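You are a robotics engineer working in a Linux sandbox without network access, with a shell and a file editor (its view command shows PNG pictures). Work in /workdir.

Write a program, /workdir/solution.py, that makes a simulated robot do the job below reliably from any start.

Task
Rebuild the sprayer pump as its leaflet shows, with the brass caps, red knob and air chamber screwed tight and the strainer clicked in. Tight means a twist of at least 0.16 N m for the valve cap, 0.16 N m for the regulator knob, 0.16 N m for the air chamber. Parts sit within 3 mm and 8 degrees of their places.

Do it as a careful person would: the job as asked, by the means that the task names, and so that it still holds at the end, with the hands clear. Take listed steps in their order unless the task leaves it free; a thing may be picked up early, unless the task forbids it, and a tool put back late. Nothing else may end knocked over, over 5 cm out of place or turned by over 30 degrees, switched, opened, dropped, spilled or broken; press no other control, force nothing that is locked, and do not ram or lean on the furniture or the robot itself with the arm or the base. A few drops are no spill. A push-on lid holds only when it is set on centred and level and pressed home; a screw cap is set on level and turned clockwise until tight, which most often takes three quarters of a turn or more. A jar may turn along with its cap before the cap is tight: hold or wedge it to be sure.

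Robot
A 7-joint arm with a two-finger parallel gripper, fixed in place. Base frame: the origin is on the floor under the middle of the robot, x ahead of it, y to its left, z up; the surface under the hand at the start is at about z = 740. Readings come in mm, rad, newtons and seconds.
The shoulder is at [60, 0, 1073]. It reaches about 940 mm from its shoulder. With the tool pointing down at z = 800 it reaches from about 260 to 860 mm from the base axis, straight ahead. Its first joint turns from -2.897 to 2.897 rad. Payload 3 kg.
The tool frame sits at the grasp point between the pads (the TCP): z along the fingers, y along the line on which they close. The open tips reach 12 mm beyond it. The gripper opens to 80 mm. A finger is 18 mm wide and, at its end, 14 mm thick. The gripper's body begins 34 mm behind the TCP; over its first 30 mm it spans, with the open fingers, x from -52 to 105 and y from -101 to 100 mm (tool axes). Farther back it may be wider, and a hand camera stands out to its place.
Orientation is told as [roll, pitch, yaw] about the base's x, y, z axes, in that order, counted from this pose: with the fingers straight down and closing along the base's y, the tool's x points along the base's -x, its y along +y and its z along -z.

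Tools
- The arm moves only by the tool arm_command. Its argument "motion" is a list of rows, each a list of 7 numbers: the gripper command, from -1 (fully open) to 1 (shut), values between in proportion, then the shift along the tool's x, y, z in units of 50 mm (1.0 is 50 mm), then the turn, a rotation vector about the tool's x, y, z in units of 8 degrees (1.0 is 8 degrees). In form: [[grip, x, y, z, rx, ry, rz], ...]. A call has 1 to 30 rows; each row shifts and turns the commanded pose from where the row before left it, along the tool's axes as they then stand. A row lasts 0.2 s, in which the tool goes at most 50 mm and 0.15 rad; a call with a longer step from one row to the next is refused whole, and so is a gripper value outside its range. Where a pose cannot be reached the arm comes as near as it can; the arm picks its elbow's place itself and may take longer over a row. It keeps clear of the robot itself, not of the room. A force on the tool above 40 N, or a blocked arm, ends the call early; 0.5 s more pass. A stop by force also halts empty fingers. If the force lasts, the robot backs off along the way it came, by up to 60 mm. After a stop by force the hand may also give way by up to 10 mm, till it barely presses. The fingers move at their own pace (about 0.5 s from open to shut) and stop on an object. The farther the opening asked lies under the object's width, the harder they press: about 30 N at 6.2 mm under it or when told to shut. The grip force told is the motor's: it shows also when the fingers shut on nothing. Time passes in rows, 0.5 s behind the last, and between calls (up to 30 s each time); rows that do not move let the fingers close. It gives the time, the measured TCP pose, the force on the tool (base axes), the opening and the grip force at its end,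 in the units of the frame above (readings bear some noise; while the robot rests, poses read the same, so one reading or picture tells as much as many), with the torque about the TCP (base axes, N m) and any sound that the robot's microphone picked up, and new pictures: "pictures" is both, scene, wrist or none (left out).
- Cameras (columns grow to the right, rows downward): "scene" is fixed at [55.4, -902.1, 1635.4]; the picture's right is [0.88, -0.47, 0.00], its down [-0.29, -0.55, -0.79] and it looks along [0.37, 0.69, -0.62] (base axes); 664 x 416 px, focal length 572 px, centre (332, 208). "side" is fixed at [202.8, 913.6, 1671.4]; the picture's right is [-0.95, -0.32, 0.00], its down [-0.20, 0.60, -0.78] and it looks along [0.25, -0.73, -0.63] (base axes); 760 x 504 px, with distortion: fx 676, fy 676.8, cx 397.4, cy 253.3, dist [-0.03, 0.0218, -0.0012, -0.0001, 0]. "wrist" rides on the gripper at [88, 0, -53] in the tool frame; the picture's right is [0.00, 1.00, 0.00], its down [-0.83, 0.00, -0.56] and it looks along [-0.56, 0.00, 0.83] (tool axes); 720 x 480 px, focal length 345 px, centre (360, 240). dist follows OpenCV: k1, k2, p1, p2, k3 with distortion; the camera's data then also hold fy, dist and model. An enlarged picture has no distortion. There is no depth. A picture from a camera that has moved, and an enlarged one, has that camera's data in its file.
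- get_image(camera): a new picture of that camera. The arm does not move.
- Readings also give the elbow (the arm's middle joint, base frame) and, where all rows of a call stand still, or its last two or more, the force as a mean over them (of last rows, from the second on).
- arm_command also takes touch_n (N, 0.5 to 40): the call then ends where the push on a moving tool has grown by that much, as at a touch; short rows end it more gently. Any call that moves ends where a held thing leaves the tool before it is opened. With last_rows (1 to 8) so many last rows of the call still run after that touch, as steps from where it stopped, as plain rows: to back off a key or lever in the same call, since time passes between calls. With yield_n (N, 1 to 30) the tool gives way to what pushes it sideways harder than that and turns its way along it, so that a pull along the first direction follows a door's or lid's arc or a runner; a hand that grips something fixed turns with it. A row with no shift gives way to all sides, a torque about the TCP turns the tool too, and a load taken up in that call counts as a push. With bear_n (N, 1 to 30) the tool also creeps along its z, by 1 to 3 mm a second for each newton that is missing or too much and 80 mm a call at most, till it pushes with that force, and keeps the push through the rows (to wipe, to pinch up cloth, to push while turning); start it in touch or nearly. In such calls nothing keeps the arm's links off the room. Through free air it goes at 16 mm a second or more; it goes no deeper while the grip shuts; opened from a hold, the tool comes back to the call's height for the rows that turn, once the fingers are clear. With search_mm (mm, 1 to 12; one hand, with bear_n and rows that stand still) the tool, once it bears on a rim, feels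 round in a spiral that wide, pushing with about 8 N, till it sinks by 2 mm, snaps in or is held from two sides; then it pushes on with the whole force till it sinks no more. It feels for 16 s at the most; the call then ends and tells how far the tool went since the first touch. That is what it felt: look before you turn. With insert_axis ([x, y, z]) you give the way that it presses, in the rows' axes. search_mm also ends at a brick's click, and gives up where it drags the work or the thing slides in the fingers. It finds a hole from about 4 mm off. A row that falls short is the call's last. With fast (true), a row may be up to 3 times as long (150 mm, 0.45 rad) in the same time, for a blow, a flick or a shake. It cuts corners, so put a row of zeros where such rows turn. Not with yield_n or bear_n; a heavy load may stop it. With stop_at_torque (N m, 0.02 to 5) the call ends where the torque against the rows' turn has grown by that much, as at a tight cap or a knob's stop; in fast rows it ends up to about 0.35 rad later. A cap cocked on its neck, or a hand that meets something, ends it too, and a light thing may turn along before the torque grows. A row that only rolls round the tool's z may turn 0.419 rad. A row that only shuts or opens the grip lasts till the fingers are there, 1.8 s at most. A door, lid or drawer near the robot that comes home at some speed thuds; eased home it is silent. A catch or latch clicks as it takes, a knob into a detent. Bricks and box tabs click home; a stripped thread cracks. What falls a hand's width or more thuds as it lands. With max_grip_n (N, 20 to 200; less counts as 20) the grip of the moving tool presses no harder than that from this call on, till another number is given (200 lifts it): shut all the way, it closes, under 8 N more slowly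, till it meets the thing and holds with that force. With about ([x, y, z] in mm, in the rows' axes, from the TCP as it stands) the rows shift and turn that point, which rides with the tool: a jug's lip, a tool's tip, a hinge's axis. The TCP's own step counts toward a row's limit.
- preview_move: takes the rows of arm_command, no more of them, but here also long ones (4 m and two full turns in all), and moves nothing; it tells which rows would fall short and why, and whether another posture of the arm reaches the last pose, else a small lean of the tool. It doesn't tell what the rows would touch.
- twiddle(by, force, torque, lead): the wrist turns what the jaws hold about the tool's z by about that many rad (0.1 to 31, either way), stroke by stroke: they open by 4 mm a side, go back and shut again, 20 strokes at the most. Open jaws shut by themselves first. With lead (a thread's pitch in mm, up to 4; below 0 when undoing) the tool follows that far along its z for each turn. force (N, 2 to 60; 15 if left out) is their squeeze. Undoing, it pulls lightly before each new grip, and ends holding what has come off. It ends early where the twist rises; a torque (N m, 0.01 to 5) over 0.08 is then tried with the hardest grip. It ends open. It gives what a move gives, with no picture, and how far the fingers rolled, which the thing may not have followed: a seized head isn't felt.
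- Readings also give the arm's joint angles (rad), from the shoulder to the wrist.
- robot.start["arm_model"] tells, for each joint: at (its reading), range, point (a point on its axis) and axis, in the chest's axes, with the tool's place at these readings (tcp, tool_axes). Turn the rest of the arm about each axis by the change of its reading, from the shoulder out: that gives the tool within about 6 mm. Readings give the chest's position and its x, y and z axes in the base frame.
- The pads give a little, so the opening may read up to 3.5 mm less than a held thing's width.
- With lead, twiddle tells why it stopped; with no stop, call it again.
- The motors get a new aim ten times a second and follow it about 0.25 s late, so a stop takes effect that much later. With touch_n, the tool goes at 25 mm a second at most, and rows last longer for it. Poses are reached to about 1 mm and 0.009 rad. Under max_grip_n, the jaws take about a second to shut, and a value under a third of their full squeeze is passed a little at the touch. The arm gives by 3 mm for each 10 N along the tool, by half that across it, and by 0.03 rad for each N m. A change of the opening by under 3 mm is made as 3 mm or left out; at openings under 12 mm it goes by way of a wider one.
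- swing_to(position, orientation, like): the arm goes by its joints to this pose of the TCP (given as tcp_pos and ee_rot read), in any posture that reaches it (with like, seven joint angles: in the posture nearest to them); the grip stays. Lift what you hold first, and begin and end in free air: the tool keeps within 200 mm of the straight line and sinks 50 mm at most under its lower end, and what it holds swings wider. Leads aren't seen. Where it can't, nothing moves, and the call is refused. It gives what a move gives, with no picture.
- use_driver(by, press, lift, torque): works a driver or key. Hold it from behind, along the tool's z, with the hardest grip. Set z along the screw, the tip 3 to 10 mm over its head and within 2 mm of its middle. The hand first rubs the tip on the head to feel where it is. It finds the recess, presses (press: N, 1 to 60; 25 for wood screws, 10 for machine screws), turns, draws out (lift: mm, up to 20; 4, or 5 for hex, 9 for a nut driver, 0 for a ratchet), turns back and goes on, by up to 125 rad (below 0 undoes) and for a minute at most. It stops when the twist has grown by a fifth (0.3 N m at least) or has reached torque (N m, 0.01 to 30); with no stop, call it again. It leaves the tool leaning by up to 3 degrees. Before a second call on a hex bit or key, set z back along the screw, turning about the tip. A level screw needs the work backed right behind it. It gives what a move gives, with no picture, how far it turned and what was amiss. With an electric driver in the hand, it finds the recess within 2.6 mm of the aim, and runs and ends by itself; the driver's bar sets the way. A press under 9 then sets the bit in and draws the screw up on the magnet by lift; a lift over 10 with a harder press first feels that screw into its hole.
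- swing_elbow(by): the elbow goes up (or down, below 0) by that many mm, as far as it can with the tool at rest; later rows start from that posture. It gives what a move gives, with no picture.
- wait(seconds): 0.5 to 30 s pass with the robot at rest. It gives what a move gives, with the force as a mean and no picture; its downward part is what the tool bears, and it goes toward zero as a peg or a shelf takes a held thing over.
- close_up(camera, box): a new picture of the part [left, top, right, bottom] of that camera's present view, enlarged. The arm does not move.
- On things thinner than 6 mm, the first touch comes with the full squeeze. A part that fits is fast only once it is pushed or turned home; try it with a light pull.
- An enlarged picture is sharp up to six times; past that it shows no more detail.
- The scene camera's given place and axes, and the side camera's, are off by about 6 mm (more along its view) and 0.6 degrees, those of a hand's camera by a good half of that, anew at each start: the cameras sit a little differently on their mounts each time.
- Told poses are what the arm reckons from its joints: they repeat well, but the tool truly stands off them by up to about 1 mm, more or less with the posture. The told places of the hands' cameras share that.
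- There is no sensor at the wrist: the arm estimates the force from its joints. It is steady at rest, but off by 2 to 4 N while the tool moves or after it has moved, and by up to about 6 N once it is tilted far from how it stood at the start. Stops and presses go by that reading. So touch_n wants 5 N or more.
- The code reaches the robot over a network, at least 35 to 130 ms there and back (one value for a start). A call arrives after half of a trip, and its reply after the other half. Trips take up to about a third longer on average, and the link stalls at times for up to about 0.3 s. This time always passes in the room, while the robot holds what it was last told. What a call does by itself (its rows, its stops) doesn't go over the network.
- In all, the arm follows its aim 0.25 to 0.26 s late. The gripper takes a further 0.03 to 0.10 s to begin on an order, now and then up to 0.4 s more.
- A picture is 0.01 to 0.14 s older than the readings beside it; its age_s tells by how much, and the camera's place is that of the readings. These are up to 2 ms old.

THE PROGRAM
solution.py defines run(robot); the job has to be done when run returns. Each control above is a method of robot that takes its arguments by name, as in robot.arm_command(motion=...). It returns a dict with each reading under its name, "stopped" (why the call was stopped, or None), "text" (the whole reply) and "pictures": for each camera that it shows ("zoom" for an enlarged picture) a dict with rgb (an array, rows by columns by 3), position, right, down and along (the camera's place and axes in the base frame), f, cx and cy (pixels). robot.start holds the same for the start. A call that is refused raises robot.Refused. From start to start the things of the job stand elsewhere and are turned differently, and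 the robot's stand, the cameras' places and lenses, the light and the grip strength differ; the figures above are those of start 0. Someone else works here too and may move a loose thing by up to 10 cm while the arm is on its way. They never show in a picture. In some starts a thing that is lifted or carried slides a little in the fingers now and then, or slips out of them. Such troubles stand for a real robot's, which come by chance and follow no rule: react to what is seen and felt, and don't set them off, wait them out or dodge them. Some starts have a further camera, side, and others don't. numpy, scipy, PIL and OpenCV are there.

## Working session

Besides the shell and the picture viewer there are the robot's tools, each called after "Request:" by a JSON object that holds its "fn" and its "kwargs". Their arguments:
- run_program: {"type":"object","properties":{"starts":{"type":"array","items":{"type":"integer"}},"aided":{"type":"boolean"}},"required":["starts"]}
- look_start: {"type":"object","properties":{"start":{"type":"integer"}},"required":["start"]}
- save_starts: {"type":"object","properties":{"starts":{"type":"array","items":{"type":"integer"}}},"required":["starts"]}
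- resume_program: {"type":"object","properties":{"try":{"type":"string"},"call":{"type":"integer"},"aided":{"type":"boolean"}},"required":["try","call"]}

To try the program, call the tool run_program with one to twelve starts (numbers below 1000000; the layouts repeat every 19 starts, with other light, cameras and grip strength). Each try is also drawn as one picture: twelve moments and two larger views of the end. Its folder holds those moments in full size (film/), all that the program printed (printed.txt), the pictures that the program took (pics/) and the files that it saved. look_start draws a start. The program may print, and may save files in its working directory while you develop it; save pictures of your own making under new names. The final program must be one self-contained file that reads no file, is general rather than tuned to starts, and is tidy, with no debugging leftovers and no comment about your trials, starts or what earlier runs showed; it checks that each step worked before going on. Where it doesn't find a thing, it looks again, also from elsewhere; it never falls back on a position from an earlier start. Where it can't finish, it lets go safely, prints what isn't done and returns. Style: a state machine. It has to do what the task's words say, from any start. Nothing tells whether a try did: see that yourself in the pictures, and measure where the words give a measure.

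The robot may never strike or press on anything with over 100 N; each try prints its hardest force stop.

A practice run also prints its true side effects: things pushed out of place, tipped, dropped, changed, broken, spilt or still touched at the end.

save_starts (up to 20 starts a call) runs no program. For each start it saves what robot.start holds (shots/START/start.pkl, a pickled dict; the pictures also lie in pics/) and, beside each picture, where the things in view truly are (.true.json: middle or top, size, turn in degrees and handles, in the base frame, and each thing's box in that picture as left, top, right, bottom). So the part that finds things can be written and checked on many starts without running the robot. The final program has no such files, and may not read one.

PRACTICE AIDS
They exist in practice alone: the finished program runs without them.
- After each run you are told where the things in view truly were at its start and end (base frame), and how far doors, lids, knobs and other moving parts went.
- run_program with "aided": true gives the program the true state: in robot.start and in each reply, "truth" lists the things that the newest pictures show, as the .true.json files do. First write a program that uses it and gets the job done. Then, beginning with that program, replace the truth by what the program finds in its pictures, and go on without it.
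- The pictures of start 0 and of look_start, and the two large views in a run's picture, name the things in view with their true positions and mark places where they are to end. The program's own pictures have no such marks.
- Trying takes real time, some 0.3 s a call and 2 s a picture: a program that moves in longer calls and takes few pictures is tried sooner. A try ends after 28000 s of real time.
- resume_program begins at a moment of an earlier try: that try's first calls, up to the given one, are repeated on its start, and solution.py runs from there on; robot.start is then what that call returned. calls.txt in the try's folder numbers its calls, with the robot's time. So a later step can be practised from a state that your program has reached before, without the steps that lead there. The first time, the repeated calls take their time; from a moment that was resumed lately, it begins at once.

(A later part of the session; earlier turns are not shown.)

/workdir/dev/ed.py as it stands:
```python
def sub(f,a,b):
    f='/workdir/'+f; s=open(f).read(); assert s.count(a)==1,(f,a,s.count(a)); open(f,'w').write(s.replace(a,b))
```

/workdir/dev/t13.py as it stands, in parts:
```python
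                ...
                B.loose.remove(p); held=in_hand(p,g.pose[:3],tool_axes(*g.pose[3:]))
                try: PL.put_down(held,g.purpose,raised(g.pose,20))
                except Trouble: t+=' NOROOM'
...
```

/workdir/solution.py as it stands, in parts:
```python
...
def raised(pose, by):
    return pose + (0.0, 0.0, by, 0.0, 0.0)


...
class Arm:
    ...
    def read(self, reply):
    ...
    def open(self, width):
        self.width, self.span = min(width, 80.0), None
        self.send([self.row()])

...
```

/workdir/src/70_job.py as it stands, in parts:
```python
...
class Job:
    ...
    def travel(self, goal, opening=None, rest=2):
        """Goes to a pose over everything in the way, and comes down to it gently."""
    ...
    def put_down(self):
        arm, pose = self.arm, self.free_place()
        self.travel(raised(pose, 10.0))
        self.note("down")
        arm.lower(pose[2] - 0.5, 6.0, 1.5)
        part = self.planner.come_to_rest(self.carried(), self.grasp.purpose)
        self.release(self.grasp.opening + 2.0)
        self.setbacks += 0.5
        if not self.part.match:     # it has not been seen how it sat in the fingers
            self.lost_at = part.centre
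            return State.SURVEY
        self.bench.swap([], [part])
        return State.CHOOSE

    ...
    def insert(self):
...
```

```bash
cd /workdir && sed -i 's/PL.put_down(held,g.purpose,/PL.put_down(held,g,/' dev/t42.py dev/t13.py && (timeout 540 python dev/t42.py 1 70 all > /tmp/a.txt 2>&1 & timeout 540 python dev/t42.py 2 70 near > /tmp/b.txt 2>&1; wait); cut -c1-150 /tmp/a.txt /tmp/b.txt
```

```text
8 cap lie [-257.  278.] r460 ST-0.5/-0.3 (norise) FI0.1/0.0
9 chamber lie [-319.  259.] r376 SH0.7/0.1 ST0.8/-0.3 (norise) FI0.1/0.0
6 cap lie [-191.  169.] r501 ST-0.8/-0.4 (norise) FI0.1/0.0
11 cap inv [-289.  419.] r428 LA1.1/-0.4 (norise) ST-0.6/-0.1 FI0.1/0.0
17 cap inv [-257. -269.] r493 LA0.1/-0.4 ST0.8/-0.4 (norise) FI0.1/0.0
bad 0 of 70
17 ring up [-329.   97.] r346 NOGRASP
8 strainer lie [-298.  175.] r383 SH0.6/0.0 ST0.4/-0.3 (norise) FI0.1/0.0
0 cap inv [-383. -221.] r436 LA0.1/0.9 ST-2.0/-0.2 (norise) FI0.1/0.0
3 cage inv [-266. -128.] r439 LA0.3/0.9 ST-2.0/-0.2 (norise) FI0.1/0.0
bad 1 of 70
```

Request:
{"fn": "run_program", "kwargs": {"starts": [125,126,130,135], "aided": true}}

```text
start 125: the program ran to its end; ended at 1878 s after 998 calls; force stops 0; side effects: none; picture: runs/071_start125/film.png
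truly, at the start (base frame, mm): valve seat middle [903.0, 147.0, 744.0], turned -120.0 degrees; valve ball middle [506.0, -162.0, 748.0], turned -151.0 degrees; valve seat middle [766.0, -244.0, 744.0], turned -132.0 degrees; valve ball middle [725.0, -84.0, 748.0], turned -117.0 degrees; valve seat middle [721.0, 182.0, 744.0], turned 31.0 degrees; valve ball middle [461.0, -73.0, 748.0], turned 160.0 degrees; valve seat middle [779.0, 88.0, 744.0], turned -112.0 degrees; valve ball middle [674.0, -48.0, 748.0], turned -90.0 degrees; valve cage middle [734.0, -4.0, 751.0], turned -24.0 degrees; valve cage middle [496.0, 128.0, 751.0], turned -52.0 degrees; valve cage middle [467.0, -121.0, 751.0], turned -31.0 degrees; regulator plunger middle [585.0, 160.0, 754.0], turned -144.0 degrees; regulator spring middle [709.0, 111.0, 751.0], turned 35.0 degrees; sealing ring middle [680.0, -385.0, 757.0], turned -90.0 degrees; valve cap middle [582.0, -482.0, 751.0], turned -118.0 degrees; valve cap middle [749.0, -493.0, 751.0], turned -143.0 degrees
truly, at the end (base frame, mm): valve seat middle [698.0, -137.0, 766.0], turned -79.0 degrees; valve ball middle [630.0, -146.0, 776.0], turned -54.0 degrees; valve seat middle [630.0, -146.0, 766.0], turned -139.0 degrees; valve seat middle [631.0, -274.0, 766.0], turned 31.0 degrees; valve ball middle [631.0, -274.0, 776.0], turned 167.0 degrees; valve seat middle [630.0, -210.0, 766.0], turned -120.0 degrees; valve ball middle [698.0, -137.0, 776.0], turned -170.0 degrees; valve cage middle [630.0, -210.0, 782.0], turned -24.0 degrees; valve cage middle [631.0, -274.0, 782.0], turned -55.0 degrees; valve cage middle [631.0, -145.0, 782.0], turned -29.0 degrees; regulator plunger middle [699.0, -138.0, 798.0], turned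 -144.0 degrees; regulator spring middle [699.0, -139.0, 805.0], turned 32.0 degrees; sealing ring middle [698.0, -209.0, 777.0], turned -90.0 degrees; valve cap middle [630.0, -146.0, 786.0], turned -106.0 degrees; valve cap middle [630.0, -274.0, 786.0], turned -164.0 degrees; valve cap middle [630.0, -210.0, 786.0], turned 86.0 degrees
the valve ball is not where it was

start 126: the program ran to its end; ended at 1706 s after 970 calls; force stops 0; side effects: none; picture: runs/071_start126/film.png
truly, at the start (base frame, mm): valve seat middle [584.0, 111.0, 744.0], turned 57.0 degrees; valve ball middle [597.0, 209.0, 748.0], turned 127.0 degrees; valve seat middle [594.0, 460.0, 744.0], turned 70.0 degrees; valve ball middle [492.0, 342.0, 748.0], turned -88.0 degrees; valve seat middle [578.0, 391.0, 744.0], turned 144.0 degrees; valve ball middle [539.0, 411.0, 748.0], turned 99.0 degrees; valve seat middle [642.0, 460.0, 744.0], turned 83.0 degrees; valve ball middle [495.0, 381.0, 748.0], turned -155.0 degrees; valve cage middle [580.0, 283.0, 751.0], turned -131.0 degrees; valve cage middle [778.0, 257.0, 751.0], turned -148.0 degrees; valve cage middle [760.0, 44.0, 751.0], turned 120.0 degrees; regulator plunger middle [776.0, 206.0, 754.0], turned -75.0 degrees; regulator spring middle [665.0, 213.0, 751.0], turned 15.0 degrees; sealing ring middle [680.0, -85.0, 757.0], turned -90.0 degrees; valve cap middle [669.0, -283.0, 751.0], turned -75.0 degrees; valve cap middle [525.0, 77.0, 751.0], turned -23.0 degrees
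truly, at the end (base frame, mm): valve seat middle [698.0, 162.0, 766.0], turned 52.0 degrees; valve ball middle [698.0, 162.0, 776.0], turned 27.0 degrees; valve seat middle [630.0, 154.0, 766.0], turned 68.0 degrees; valve ball middle [630.0, 26.0, 776.0], turned -103.0 degrees; valve seat middle [630.0, 90.0, 766.0], turned 135.0 degrees; valve ball middle [630.0, 154.0, 776.0], turned 76.0 degrees; valve seat middle [630.0, 26.0, 766.0], turned 49.0 degrees; valve ball middle [630.0, 90.0, 776.0], turned -155.0 degrees; valve cage middle [630.0, 154.0, 782.0], turned -135.0 degrees; valve cage middle [630.0, 90.0, 782.0], turned -148.0 degrees; valve cage middle [630.0, 26.0, 782.0], turned 118.0 degrees; regulator plunger middle [699.0, 163.0, 798.0], turned -80.0 degrees; regulator spring middle [699.0, 163.0, 805.0], turned 10.0 degrees; sealing ring middle [699.0, 90.0, 777.0], turned -80.0 degrees; valve cap middle [630.0, 90.0, 786.0], turned -80.0 degrees; valve cap middle [630.0, 154.0, 786.0], turned -27.0 degrees
insert: the seat has slid in the fingers

start 130: the program ran to its end; ended at 1744 s after 957 calls; force stops 2, the hardest at 40 N; side effects: none; picture: runs/071_start130/film.png
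truly, at the start (base frame, mm): valve seat middle [691.0, 161.0, 744.0], turned -30.0 degrees; valve ball middle [515.0, 209.0, 748.0], turned 28.0 degrees; valve seat middle [762.0, 145.0, 744.0], turned -149.0 degrees; valve ball middle [745.0, 56.0, 748.0], turned -62.0 degrees; valve seat middle [563.0, 9.0, 744.0], turned 148.0 degrees; valve ball middle [535.0, 164.0, 748.0], turned -123.0 degrees; valve seat middle [706.0, 259.0, 744.0], turned -69.0 degrees; valve ball middle [605.0, 162.0, 748.0], turned -170.0 degrees; valve cage middle [772.0, 266.0, 751.0], turned -172.0 degrees; valve cage middle [746.0, 317.0, 751.0], turned 171.0 degrees; valve cage middle [765.0, 201.0, 751.0], turned -66.0 degrees; regulator plunger middle [797.0, 52.0, 754.0], turned 81.0 degrees; regulator spring middle [442.0, 219.0, 751.0], turned -109.0 degrees; sealing ring middle [680.0, -235.0, 757.0], turned -90.0 degrees; valve cap middle [508.0, -8.0, 751.0], turned 21.0 degrees; valve cap middle [577.0, -200.0, 751.0], turned -115.0 degrees
truly, at the end (base frame, mm): valve seat middle [630.0, 4.0, 766.0], turned -36.0 degrees; valve ball middle [630.0, 4.0, 776.0], turned 35.0 degrees; valve seat middle [630.0, -123.0, 766.0], turned -152.0 degrees; valve seat middle [698.0, 12.0, 766.0], turned 140.0 degrees; valve ball middle [630.0, -60.0, 776.0], turned -126.0 degrees; valve seat middle [630.0, -60.0, 766.0], turned -78.0 degrees; valve ball middle [630.0, -123.0, 776.0], turned -168.0 degrees; valve cage middle [630.0, 4.0, 782.0], turned -172.0 degrees; valve cage middle [630.0, -124.0, 782.0], turned 164.0 degrees; valve cage middle [630.0, -60.0, 782.0], turned -68.0 degrees; regulator plunger middle [699.0, 12.0, 798.0], turned 92.0 degrees; regulator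 spring middle [700.0, 11.0, 805.0], turned -106.0 degrees; sealing ring middle [698.0, -60.0, 777.0], turned -85.0 degrees; valve cap middle [630.0, 4.0, 786.0], turned 22.0 degrees; valve cap middle [630.0, -60.0, 786.0], turned -88.0 degrees; valve cap middle [630.0, -124.0, 786.0], turned 142.0 degrees
put_down: the part has slipped out of the fingers

start 135: the program ran to its end; ended at 1866 s after 1060 calls; force stops 0; side effects: none; picture: runs/071_start135/film.png
truly, at the start (base frame, mm): valve seat middle [721.0, 135.0, 744.0], turned 44.0 degrees; valve ball middle [674.0, 290.0, 748.0], turned -156.0 degrees; valve seat middle [446.0, 274.0, 744.0], turned 29.0 degrees; valve ball middle [596.0, 79.0, 748.0], turned -104.0 degrees; valve seat middle [784.0, -187.0, 744.0], turned 1.0 degrees; valve ball middle [789.0, 137.0, 748.0], turned -64.0 degrees; valve seat middle [781.0, 14.0, 744.0], turned -69.0 degrees; valve ball middle [510.0, -112.0, 748.0], turned -174.0 degrees; valve cage middle [794.0, 84.0, 751.0], turned -11.0 degrees; valve cage middle [523.0, 37.0, 751.0], turned -146.0 degrees; valve cage middle [750.0, 218.0, 751.0], turned -66.0 degrees; regulator plunger middle [469.0, -38.0, 754.0], turned -124.0 degrees; regulator spring middle [729.0, 342.0, 751.0], turned -114.0 degrees; sealing ring middle [680.0, -235.0, 757.0], turned -90.0 degrees; valve cap middle [539.0, -29.0, 751.0], turned -73.0 degrees; valve cap middle [578.0, -242.0, 751.0], turned 147.0 degrees
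truly, at the end (base frame, mm): valve seat middle [630.0, 4.0, 766.0], turned 43.0 degrees; valve ball middle [630.0, 4.0, 776.0], turned -166.0 degrees; valve seat middle [630.0, -60.0, 766.0], turned 35.0 degrees; valve ball middle [697.0, 12.0, 776.0], turned -103.0 degrees; valve seat middle [630.0, -124.0, 766.0], turned 13.0 degrees; valve ball middle [630.0, -60.0, 776.0], turned -104.0 degrees; valve seat middle [697.0, 12.0, 766.0], turned -60.0 degrees; valve ball middle [630.0, -124.0, 776.0], turned -167.0 degrees; valve cage middle [630.0, 4.0, 782.0], turned -17.0 degrees; valve cage middle [630.0, -123.0, 782.0], turned -153.0 degrees; valve cage middle [630.0, -60.0, 782.0], turned -70.0 degrees; regulator plunger middle [699.0, 11.0, 798.0], turned -145.0 degrees; regulator spring middle [700.0, 11.0, 805.0], turned -86.0 degrees; sealing ring middle [698.0, -60.0, 777.0], turned -84.0 degrees; valve cap middle [630.0, -60.0, 786.0], turned -50.0 degrees; valve cap middle [630.0, 4.0, 786.0], turned 151.0 degrees
insert: the valve cap does not go in
insert: the part has slipped out of the fingers
the regulator plunger is not where it was
the regulator spring seems to have been moved
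the regulator spring is not where it was
put_down: the part has slipped out of the fingers
```

```bash
cd /workdir && for s in 125 126 130 135; do echo == $s; grep -E '!!|near|limit|LEAN| down ' runs/071_start$s/log.txt | sed 's/\.0//g' | cut -c1-190; done; echo; grep -B5 -A6 "does not go in" runs/071_start135/log.txt | cut -c1-200; grep -B3 -A1 limit runs/071_start130/log.txt | cut -c1-170
```

```text
== 125
240s #143 seat near p0.7 knob[6,97]m0.83 ball[96,-7]m0.76 ball[147,-44]m0.90 ball[-118,-33]m0.77
246s #146 seat down o21.1 fit[-0,-0.5] 10 sh0.92 co10 truth([-0.6,-0.2,-0.6],0)
!! 274 the valve ball is not where it was
438s #292 ball near p-0.1 knob[2,122]m0.89
445s #295 ball down o14.6 fit[-0.3,-0.4] 0.45 sh0.97 co0.83 truth([-0,-0.1,0.6],0)
1004s #574 cap near p0.5 ring[127,-21]m0.81 strainer[-12,123]m0.74
1010s #577 cap down o36.7 fit[-0.5,-0.1] 0.98 sh0.90 co10 truth([-1.4,-0.4,0.3],0)
1275s #711 spring LEAN 3.1 [0.5,-0.9] truth4 ([-0.3,-1.8,-1.1],4)
1487s #794 strainer near p0.4 
1494s #797 strainer down o29.6 fit[-0.3,-0.7] 0.52 sh0.90 co0.95 truthNone
1524s #815 strainer near p0 
1530s #818 strainer down o28.9 fit[0.2,-0.1] 0.52 sh0.98 co0.71 truthNone
1567s #837 strainer near p1.2 
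1574s #840 strainer down o28.7 fit[-0,-0.1] 0.91 sh0.99 co10 truthNone
1716s #931 chamber near p1.2 
1722s #934 chamber down o43.3 fit[0,-0.5] 0.94 sh0.94 co0.76 truthNone
== 126
!! 79 insert: the seat has slid in the fingers
137s #83 seat near p0 cap[-29,-83]m0.95 seat[30,-49]m0.95 cage[26,123]m0.92 ball[43,50]m0.83
143s #86 seat down o20.4 fit[1,1.5] 0.69 sh0.92 co0.77 truth([0.4,0,3.1],0)
906s #558 cap near p0.9 strainer[66,39]m0.83 chamber[-95,62]m0.83
912s #561 cap down o36.4 fit[0,0.8] 0.96 sh0.96 co10 truthNone
1184s #695 spring LEAN 2.9 [0.8,0.6] truth3 ([0.6,1.3,-0.6],3)
1204s #708 knob near p0.6 
1210s #711 knob down o36.7 fit[0.1,0.8] 0.61 sh0.85 co10 truthNone
1422s #802 strainer near p1.1 ring[24,86]m0.87 chamber[-125,-13]m0.89
1428s #805 strainer down o28.6 fit[-0.6,0] 0.89 sh0.98 co10 truthNone
1545s #899 chamber near p-0.6 
1551s #902 chamber down o43.5 fit[-0.1,-0.3] 0.45 sh0.33 co0.73 truthNone
== 130
  #92 arm_command stopped in row 5: the force on the tool passed its limit at 40 N (the readings are from after the stop); the c {}
861s #513 cap near p0.9 ring[81,8]m0.87
867s #516 cap down o36.1 fit[-0.7,-0.9] 0.64 sh0.94 co10 truthNone
1132s #651 spring LEAN 3.2 [1,-0.3] truth4 ([1.1,-1.4,-1.1],4)
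1364s #744 strainer near p0.3 
1371s #747 strainer down o29.5 fit[-0.2,-0.4] 0.44 sh0.98 co0.87 truthNone
1405s #768 strainer near p1.2 
1411s #771 strainer down o28.6 fit[0.4,0.3] 0.80 sh0.99 co10 truthNone
  #788 arm_command stopped in row 1: the force on the tool passed its limit at 40 N (the readings are from after the stop); the c {}
!! 866 put_down: the part has slipped out of the fingers
1582s #890 chamber near p1.1 
1588s #893 chamber down o42.9 fit[0.6,0.1] 10 sh0.91 co0.78 truthNone
== 135
!! 410 insert: the valve cap does not go in
591s #415 cap near p0 plunger[-60,-24]m0.93
597s #418 cap down o35.5 fit[0.2,0.1] 0.16 sh0.79 co0.62 truth([0.3,-0.5,13],0)
922s #557 cap near p0.6 ring[77,6]m0.81
927s #560 cap down o36.3 fit[-0.5,0.5] 0.99 sh0.94 co10 truthNone
!! 644 insert: the part has slipped out of the fingers
1138s #664 plunger near p-0.4 
1144s #667 plunger down o20.4 fit[-0.2,0.2] 0.98 sh0.69 co0.91 truth([-1,0.1,-0.1],34)
!! 674 the regulator plunger is not where it was
!! 716 the regulator spring seems to have been moved
!! 721 the regulator spring is not where it was
1258s #739 spring near p-0.1 knob[-89,37]m0.95
1264s #742 spring down o20.4 fit[-0.2,0.6] 0.50 sh0.96 co0.90 truth([-0.3,-0.2,0.1],0)
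1314s #779 spring LEAN 4 [0.8,-0.6] truth4 ([2.2,-1.2,-0.3],4)
1517s #863 strainer near p-0.5 
!! 865 put_down: the part has slipped out of the fingers
1554s #888 strainer near p1 
1560s #891 strainer down o28.5 fit[-0.2,0.3] 0.83 sh0.96 co10 truthNone
1696s #990 chamber near p1.2 
1702s #993 chamber down o43.3 fit[0.2,-0.1] 0.74 sh0.86 co0.78 truthNone

558s #389 cap pre FIT at[539.0,-29.0,751.0] m0.92 y0.1 p0.0 fit[-0.8,-0.2] 0.95 sh1.00 co1.00 truth[-0.2,-0.0,-0.0]
570s #400 cap over o35.5 fit[0.1,0.1] 0.30 sh0.25 co0.65 truth([-0.1,-0.3,12.3],0)
578s #407 cap in high 12.5 z810.4 o35.5 F[-1.0,-0.0,4.0]
  #408 arm_command stopped in row 3: it sank and bears again,or is held from two sides; the commanded pose is now the measured o {'the tool went since the first touch': [-0.1,0.0,0.0]}
586s #410 cap felt high 12.5 off [-0.  -0.2] z810.4 o35.5 F[-1.0,-0.0,4.0]
!! 410 insert: the valve cap does not go in
591s #415 cap near p0.0 plunger[-60.0,-24.0]m0.93
597s #418 cap down o35.5 fit[0.2,0.1] 0.16 sh0.79 co0.62 truth([0.3,-0.5,13.0],0)
611s #428 cap pre FIT at[578.0,-241.0,751.0] m0.92 y0.1 p0.0 fit[-0.7,-0.4] 0.95 sh1.00 co1.00 truth[0.5,-1.2,-0.0]
622s #437 cap over o35.5 fit[0.2,0.4] 0.40 sh0.08 co1.00 truth([-0.1,-0.2,0.3],0)
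631s #444 cap in high -0.0 z798.3 o35.5 F[-2.0,-1.0,5.0]
  #446 twiddle None {'fingers rolled': 0.785}
117s #73 seat pre FIT at[707.0,259.0,745.0] m0.97 y0.1 p0.0 fit[-1.0,0.2] 1.00 sh1.00 co1.00 truth[-0.8,-0.0,-1.3]
130s #84 seat over o20.9 fit[0.4,0.5] 1.00 sh0.92 co0.98 truth([1.4,-0.2,0.1],0)
130s #85 seat shift [1.  0.4] 1.00 z816.6 o20.9 F[0.0,0.0,1.0]
  #92 arm_command stopped in row 5: the force on the tool passed its limit at 40 N (the readings are from after the stop); the c {}
139s #93 seat in high -0.3 z799.5 o20.9 F[-0.0,-0.0,5.0]
--
1405s #768 strainer near p1.2 
1411s #771 strainer down o28.6 fit[0.4,0.3] 0.80 sh0.99 co1.00 truthNone
1426s #781 strainer pre FIT at[556.0,12.0,767.0] m0.94 y0.1 p0.0 fit[-0.6,-0.1] 0.92 sh1.00 co0.95 truthNone
  #788 arm_command stopped in row 1: the force on the tool passed its limit at 40 N (the readings are from after the stop); the c {}
1439s #792 strainer over o12.3 fit[0.6,0.5] 0.68 sh0.56 co0.85 truthNone
```

```bash
cd /workdir && grep -E '^(78[0-9]|79[01]|8[89]|9[0-4]) ' runs/071_start130/trace.txt | cut -d' ' -f1-9 | cut -c1-170; grep -h "limit at" runs/0[3-7]*/log.txt | grep -o "limit at [0-9]* N" | sort | uniq -c | sort -k4 -n | tr '\n' ' '
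```

```text
88 133.5 arm_command [] [630.0,-59.9,805.9] [0.0,0.0,0.323] o20.9 g24.2 F[0.6,0.3,0.5]
89 134.4 arm_command [] [630.0,-60.2,805.0] [0.0,0.0,0.323] o20.9 g25.5 F[0.3,0.8,0.6]
90 135.4 arm_command [] [630.8,-59.7,804.9] [0.0,0.0,0.323] o20.9 g25.1 F[-0.1,-1.0,0.2]
91 136.3 arm_command [] [630.8,-59.7,804.9] [0.0,0.0,0.323] o20.9 g25.7 F[-0.1,-0.9,0.2]
92 138.1 arm_command ['touch_n'] [630.6,-59.7,799.5] [0.0,0.0,0.323] o20.9 g24.6 F[0.1,-0.4,2.3]
93 139.1 arm_command [] [630.6,-59.7,799.5] [0.0,-0.002,0.323] o20.9 g24.6 F[-0.5,-0.3,4.7]
94 139.8 arm_command [] [630.5,-59.7,799.5] [0.0,0.0,0.323] o20.9 g24.9 F[-0.1,-0.3,2.4]
780 1426.2 arm_command ['touch_n'] [556.4,12.6,812.9] [-0.002,0.002,0.108] o24.6 g0.1 F[1.7,-0.2,0.8]
782 1428.1 arm_command ['touch_n'] [556.2,12.5,788.5] [-0.002,0.002,0.108] o24.6 g0.0 F[1.9,-0.1,-0.1]
783 1429.0 arm_command [] [555.9,12.8,786.2] [-0.002,0.002,0.108] o24.6 g0.1 F[0.9,-1.6,0.6]
784 1430.0 arm_command [] [555.9,12.8,786.2] [-0.002,0.002,0.108] o24.6 g0.0 F[0.8,-1.5,0.5]
785 1431.0 arm_command [] [555.7,11.3,786.0] [-0.002,0.002,0.108] o24.6 g0.1 F[1.9,0.3,0.6]
786 1432.0 arm_command [] [556.1,12.6,786.6] [-0.002,0.002,0.108] o24.6 g0.0 F[0.8,-0.4,0.8]
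787 1432.9 arm_command [] [555.2,12.1,786.2] [-0.002,0.002,0.108] o24.6 g0.1 F[0.5,-1.2,0.9]
788 1433.8 arm_command [] [555.1,12.2,786.4] [-0.002,0.002,0.108] o12.5 g20.3 F[0.5,-2.1,1.4]
789 1434.7 arm_command [] [555.3,12.1,799.1] [-0.002,0.002,0.108] o12.3 g16.8 F[1.2,-0.9,-2.1]
790 1435.8 arm_command [] [555.3,11.9,836.5] [-0.002,0.003,0.108] o12.3 g16.9 F[0.6,-1.4,-1.7]
791 1438.6 arm_command [] [698.4,-131.6,848.6] [0.002,-0.004,0.054] o12.3 g17.7 F[0.0,0.6,-0.5]
     27 limit at 40 N       2 limit at 42 N       2 limit at 54 N       2 limit at 56 N       1 limit at 59 N       1 limit at 61 N       3 limit at 62 N       1 limit at 63 N       1 limit at 64 N       1 limit at 65 N       1 limit at 69 N       1 limit at 80 N       1 limit at 104 N       1 limit at 380 N 
```

```bash
cd /workdir && python - <<'E'
import sys; sys.path.insert(0,'dev')
from ed import sub
sub('src/70_job.py','''        self.travel(raised(pose, 10.0))
''','''        self.travel(raised(pose, 20.0))
''')
E
./build.sh; awk 'length>120' solution.py; grep -n "note" solution.py; python -c "import ast;ast.parse(open('solution.py').read())"; cp solution.py dev/solution_072.py; rm -rf dev/src_072; cp -r src dev/src_072
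```

```text
(no output)
```

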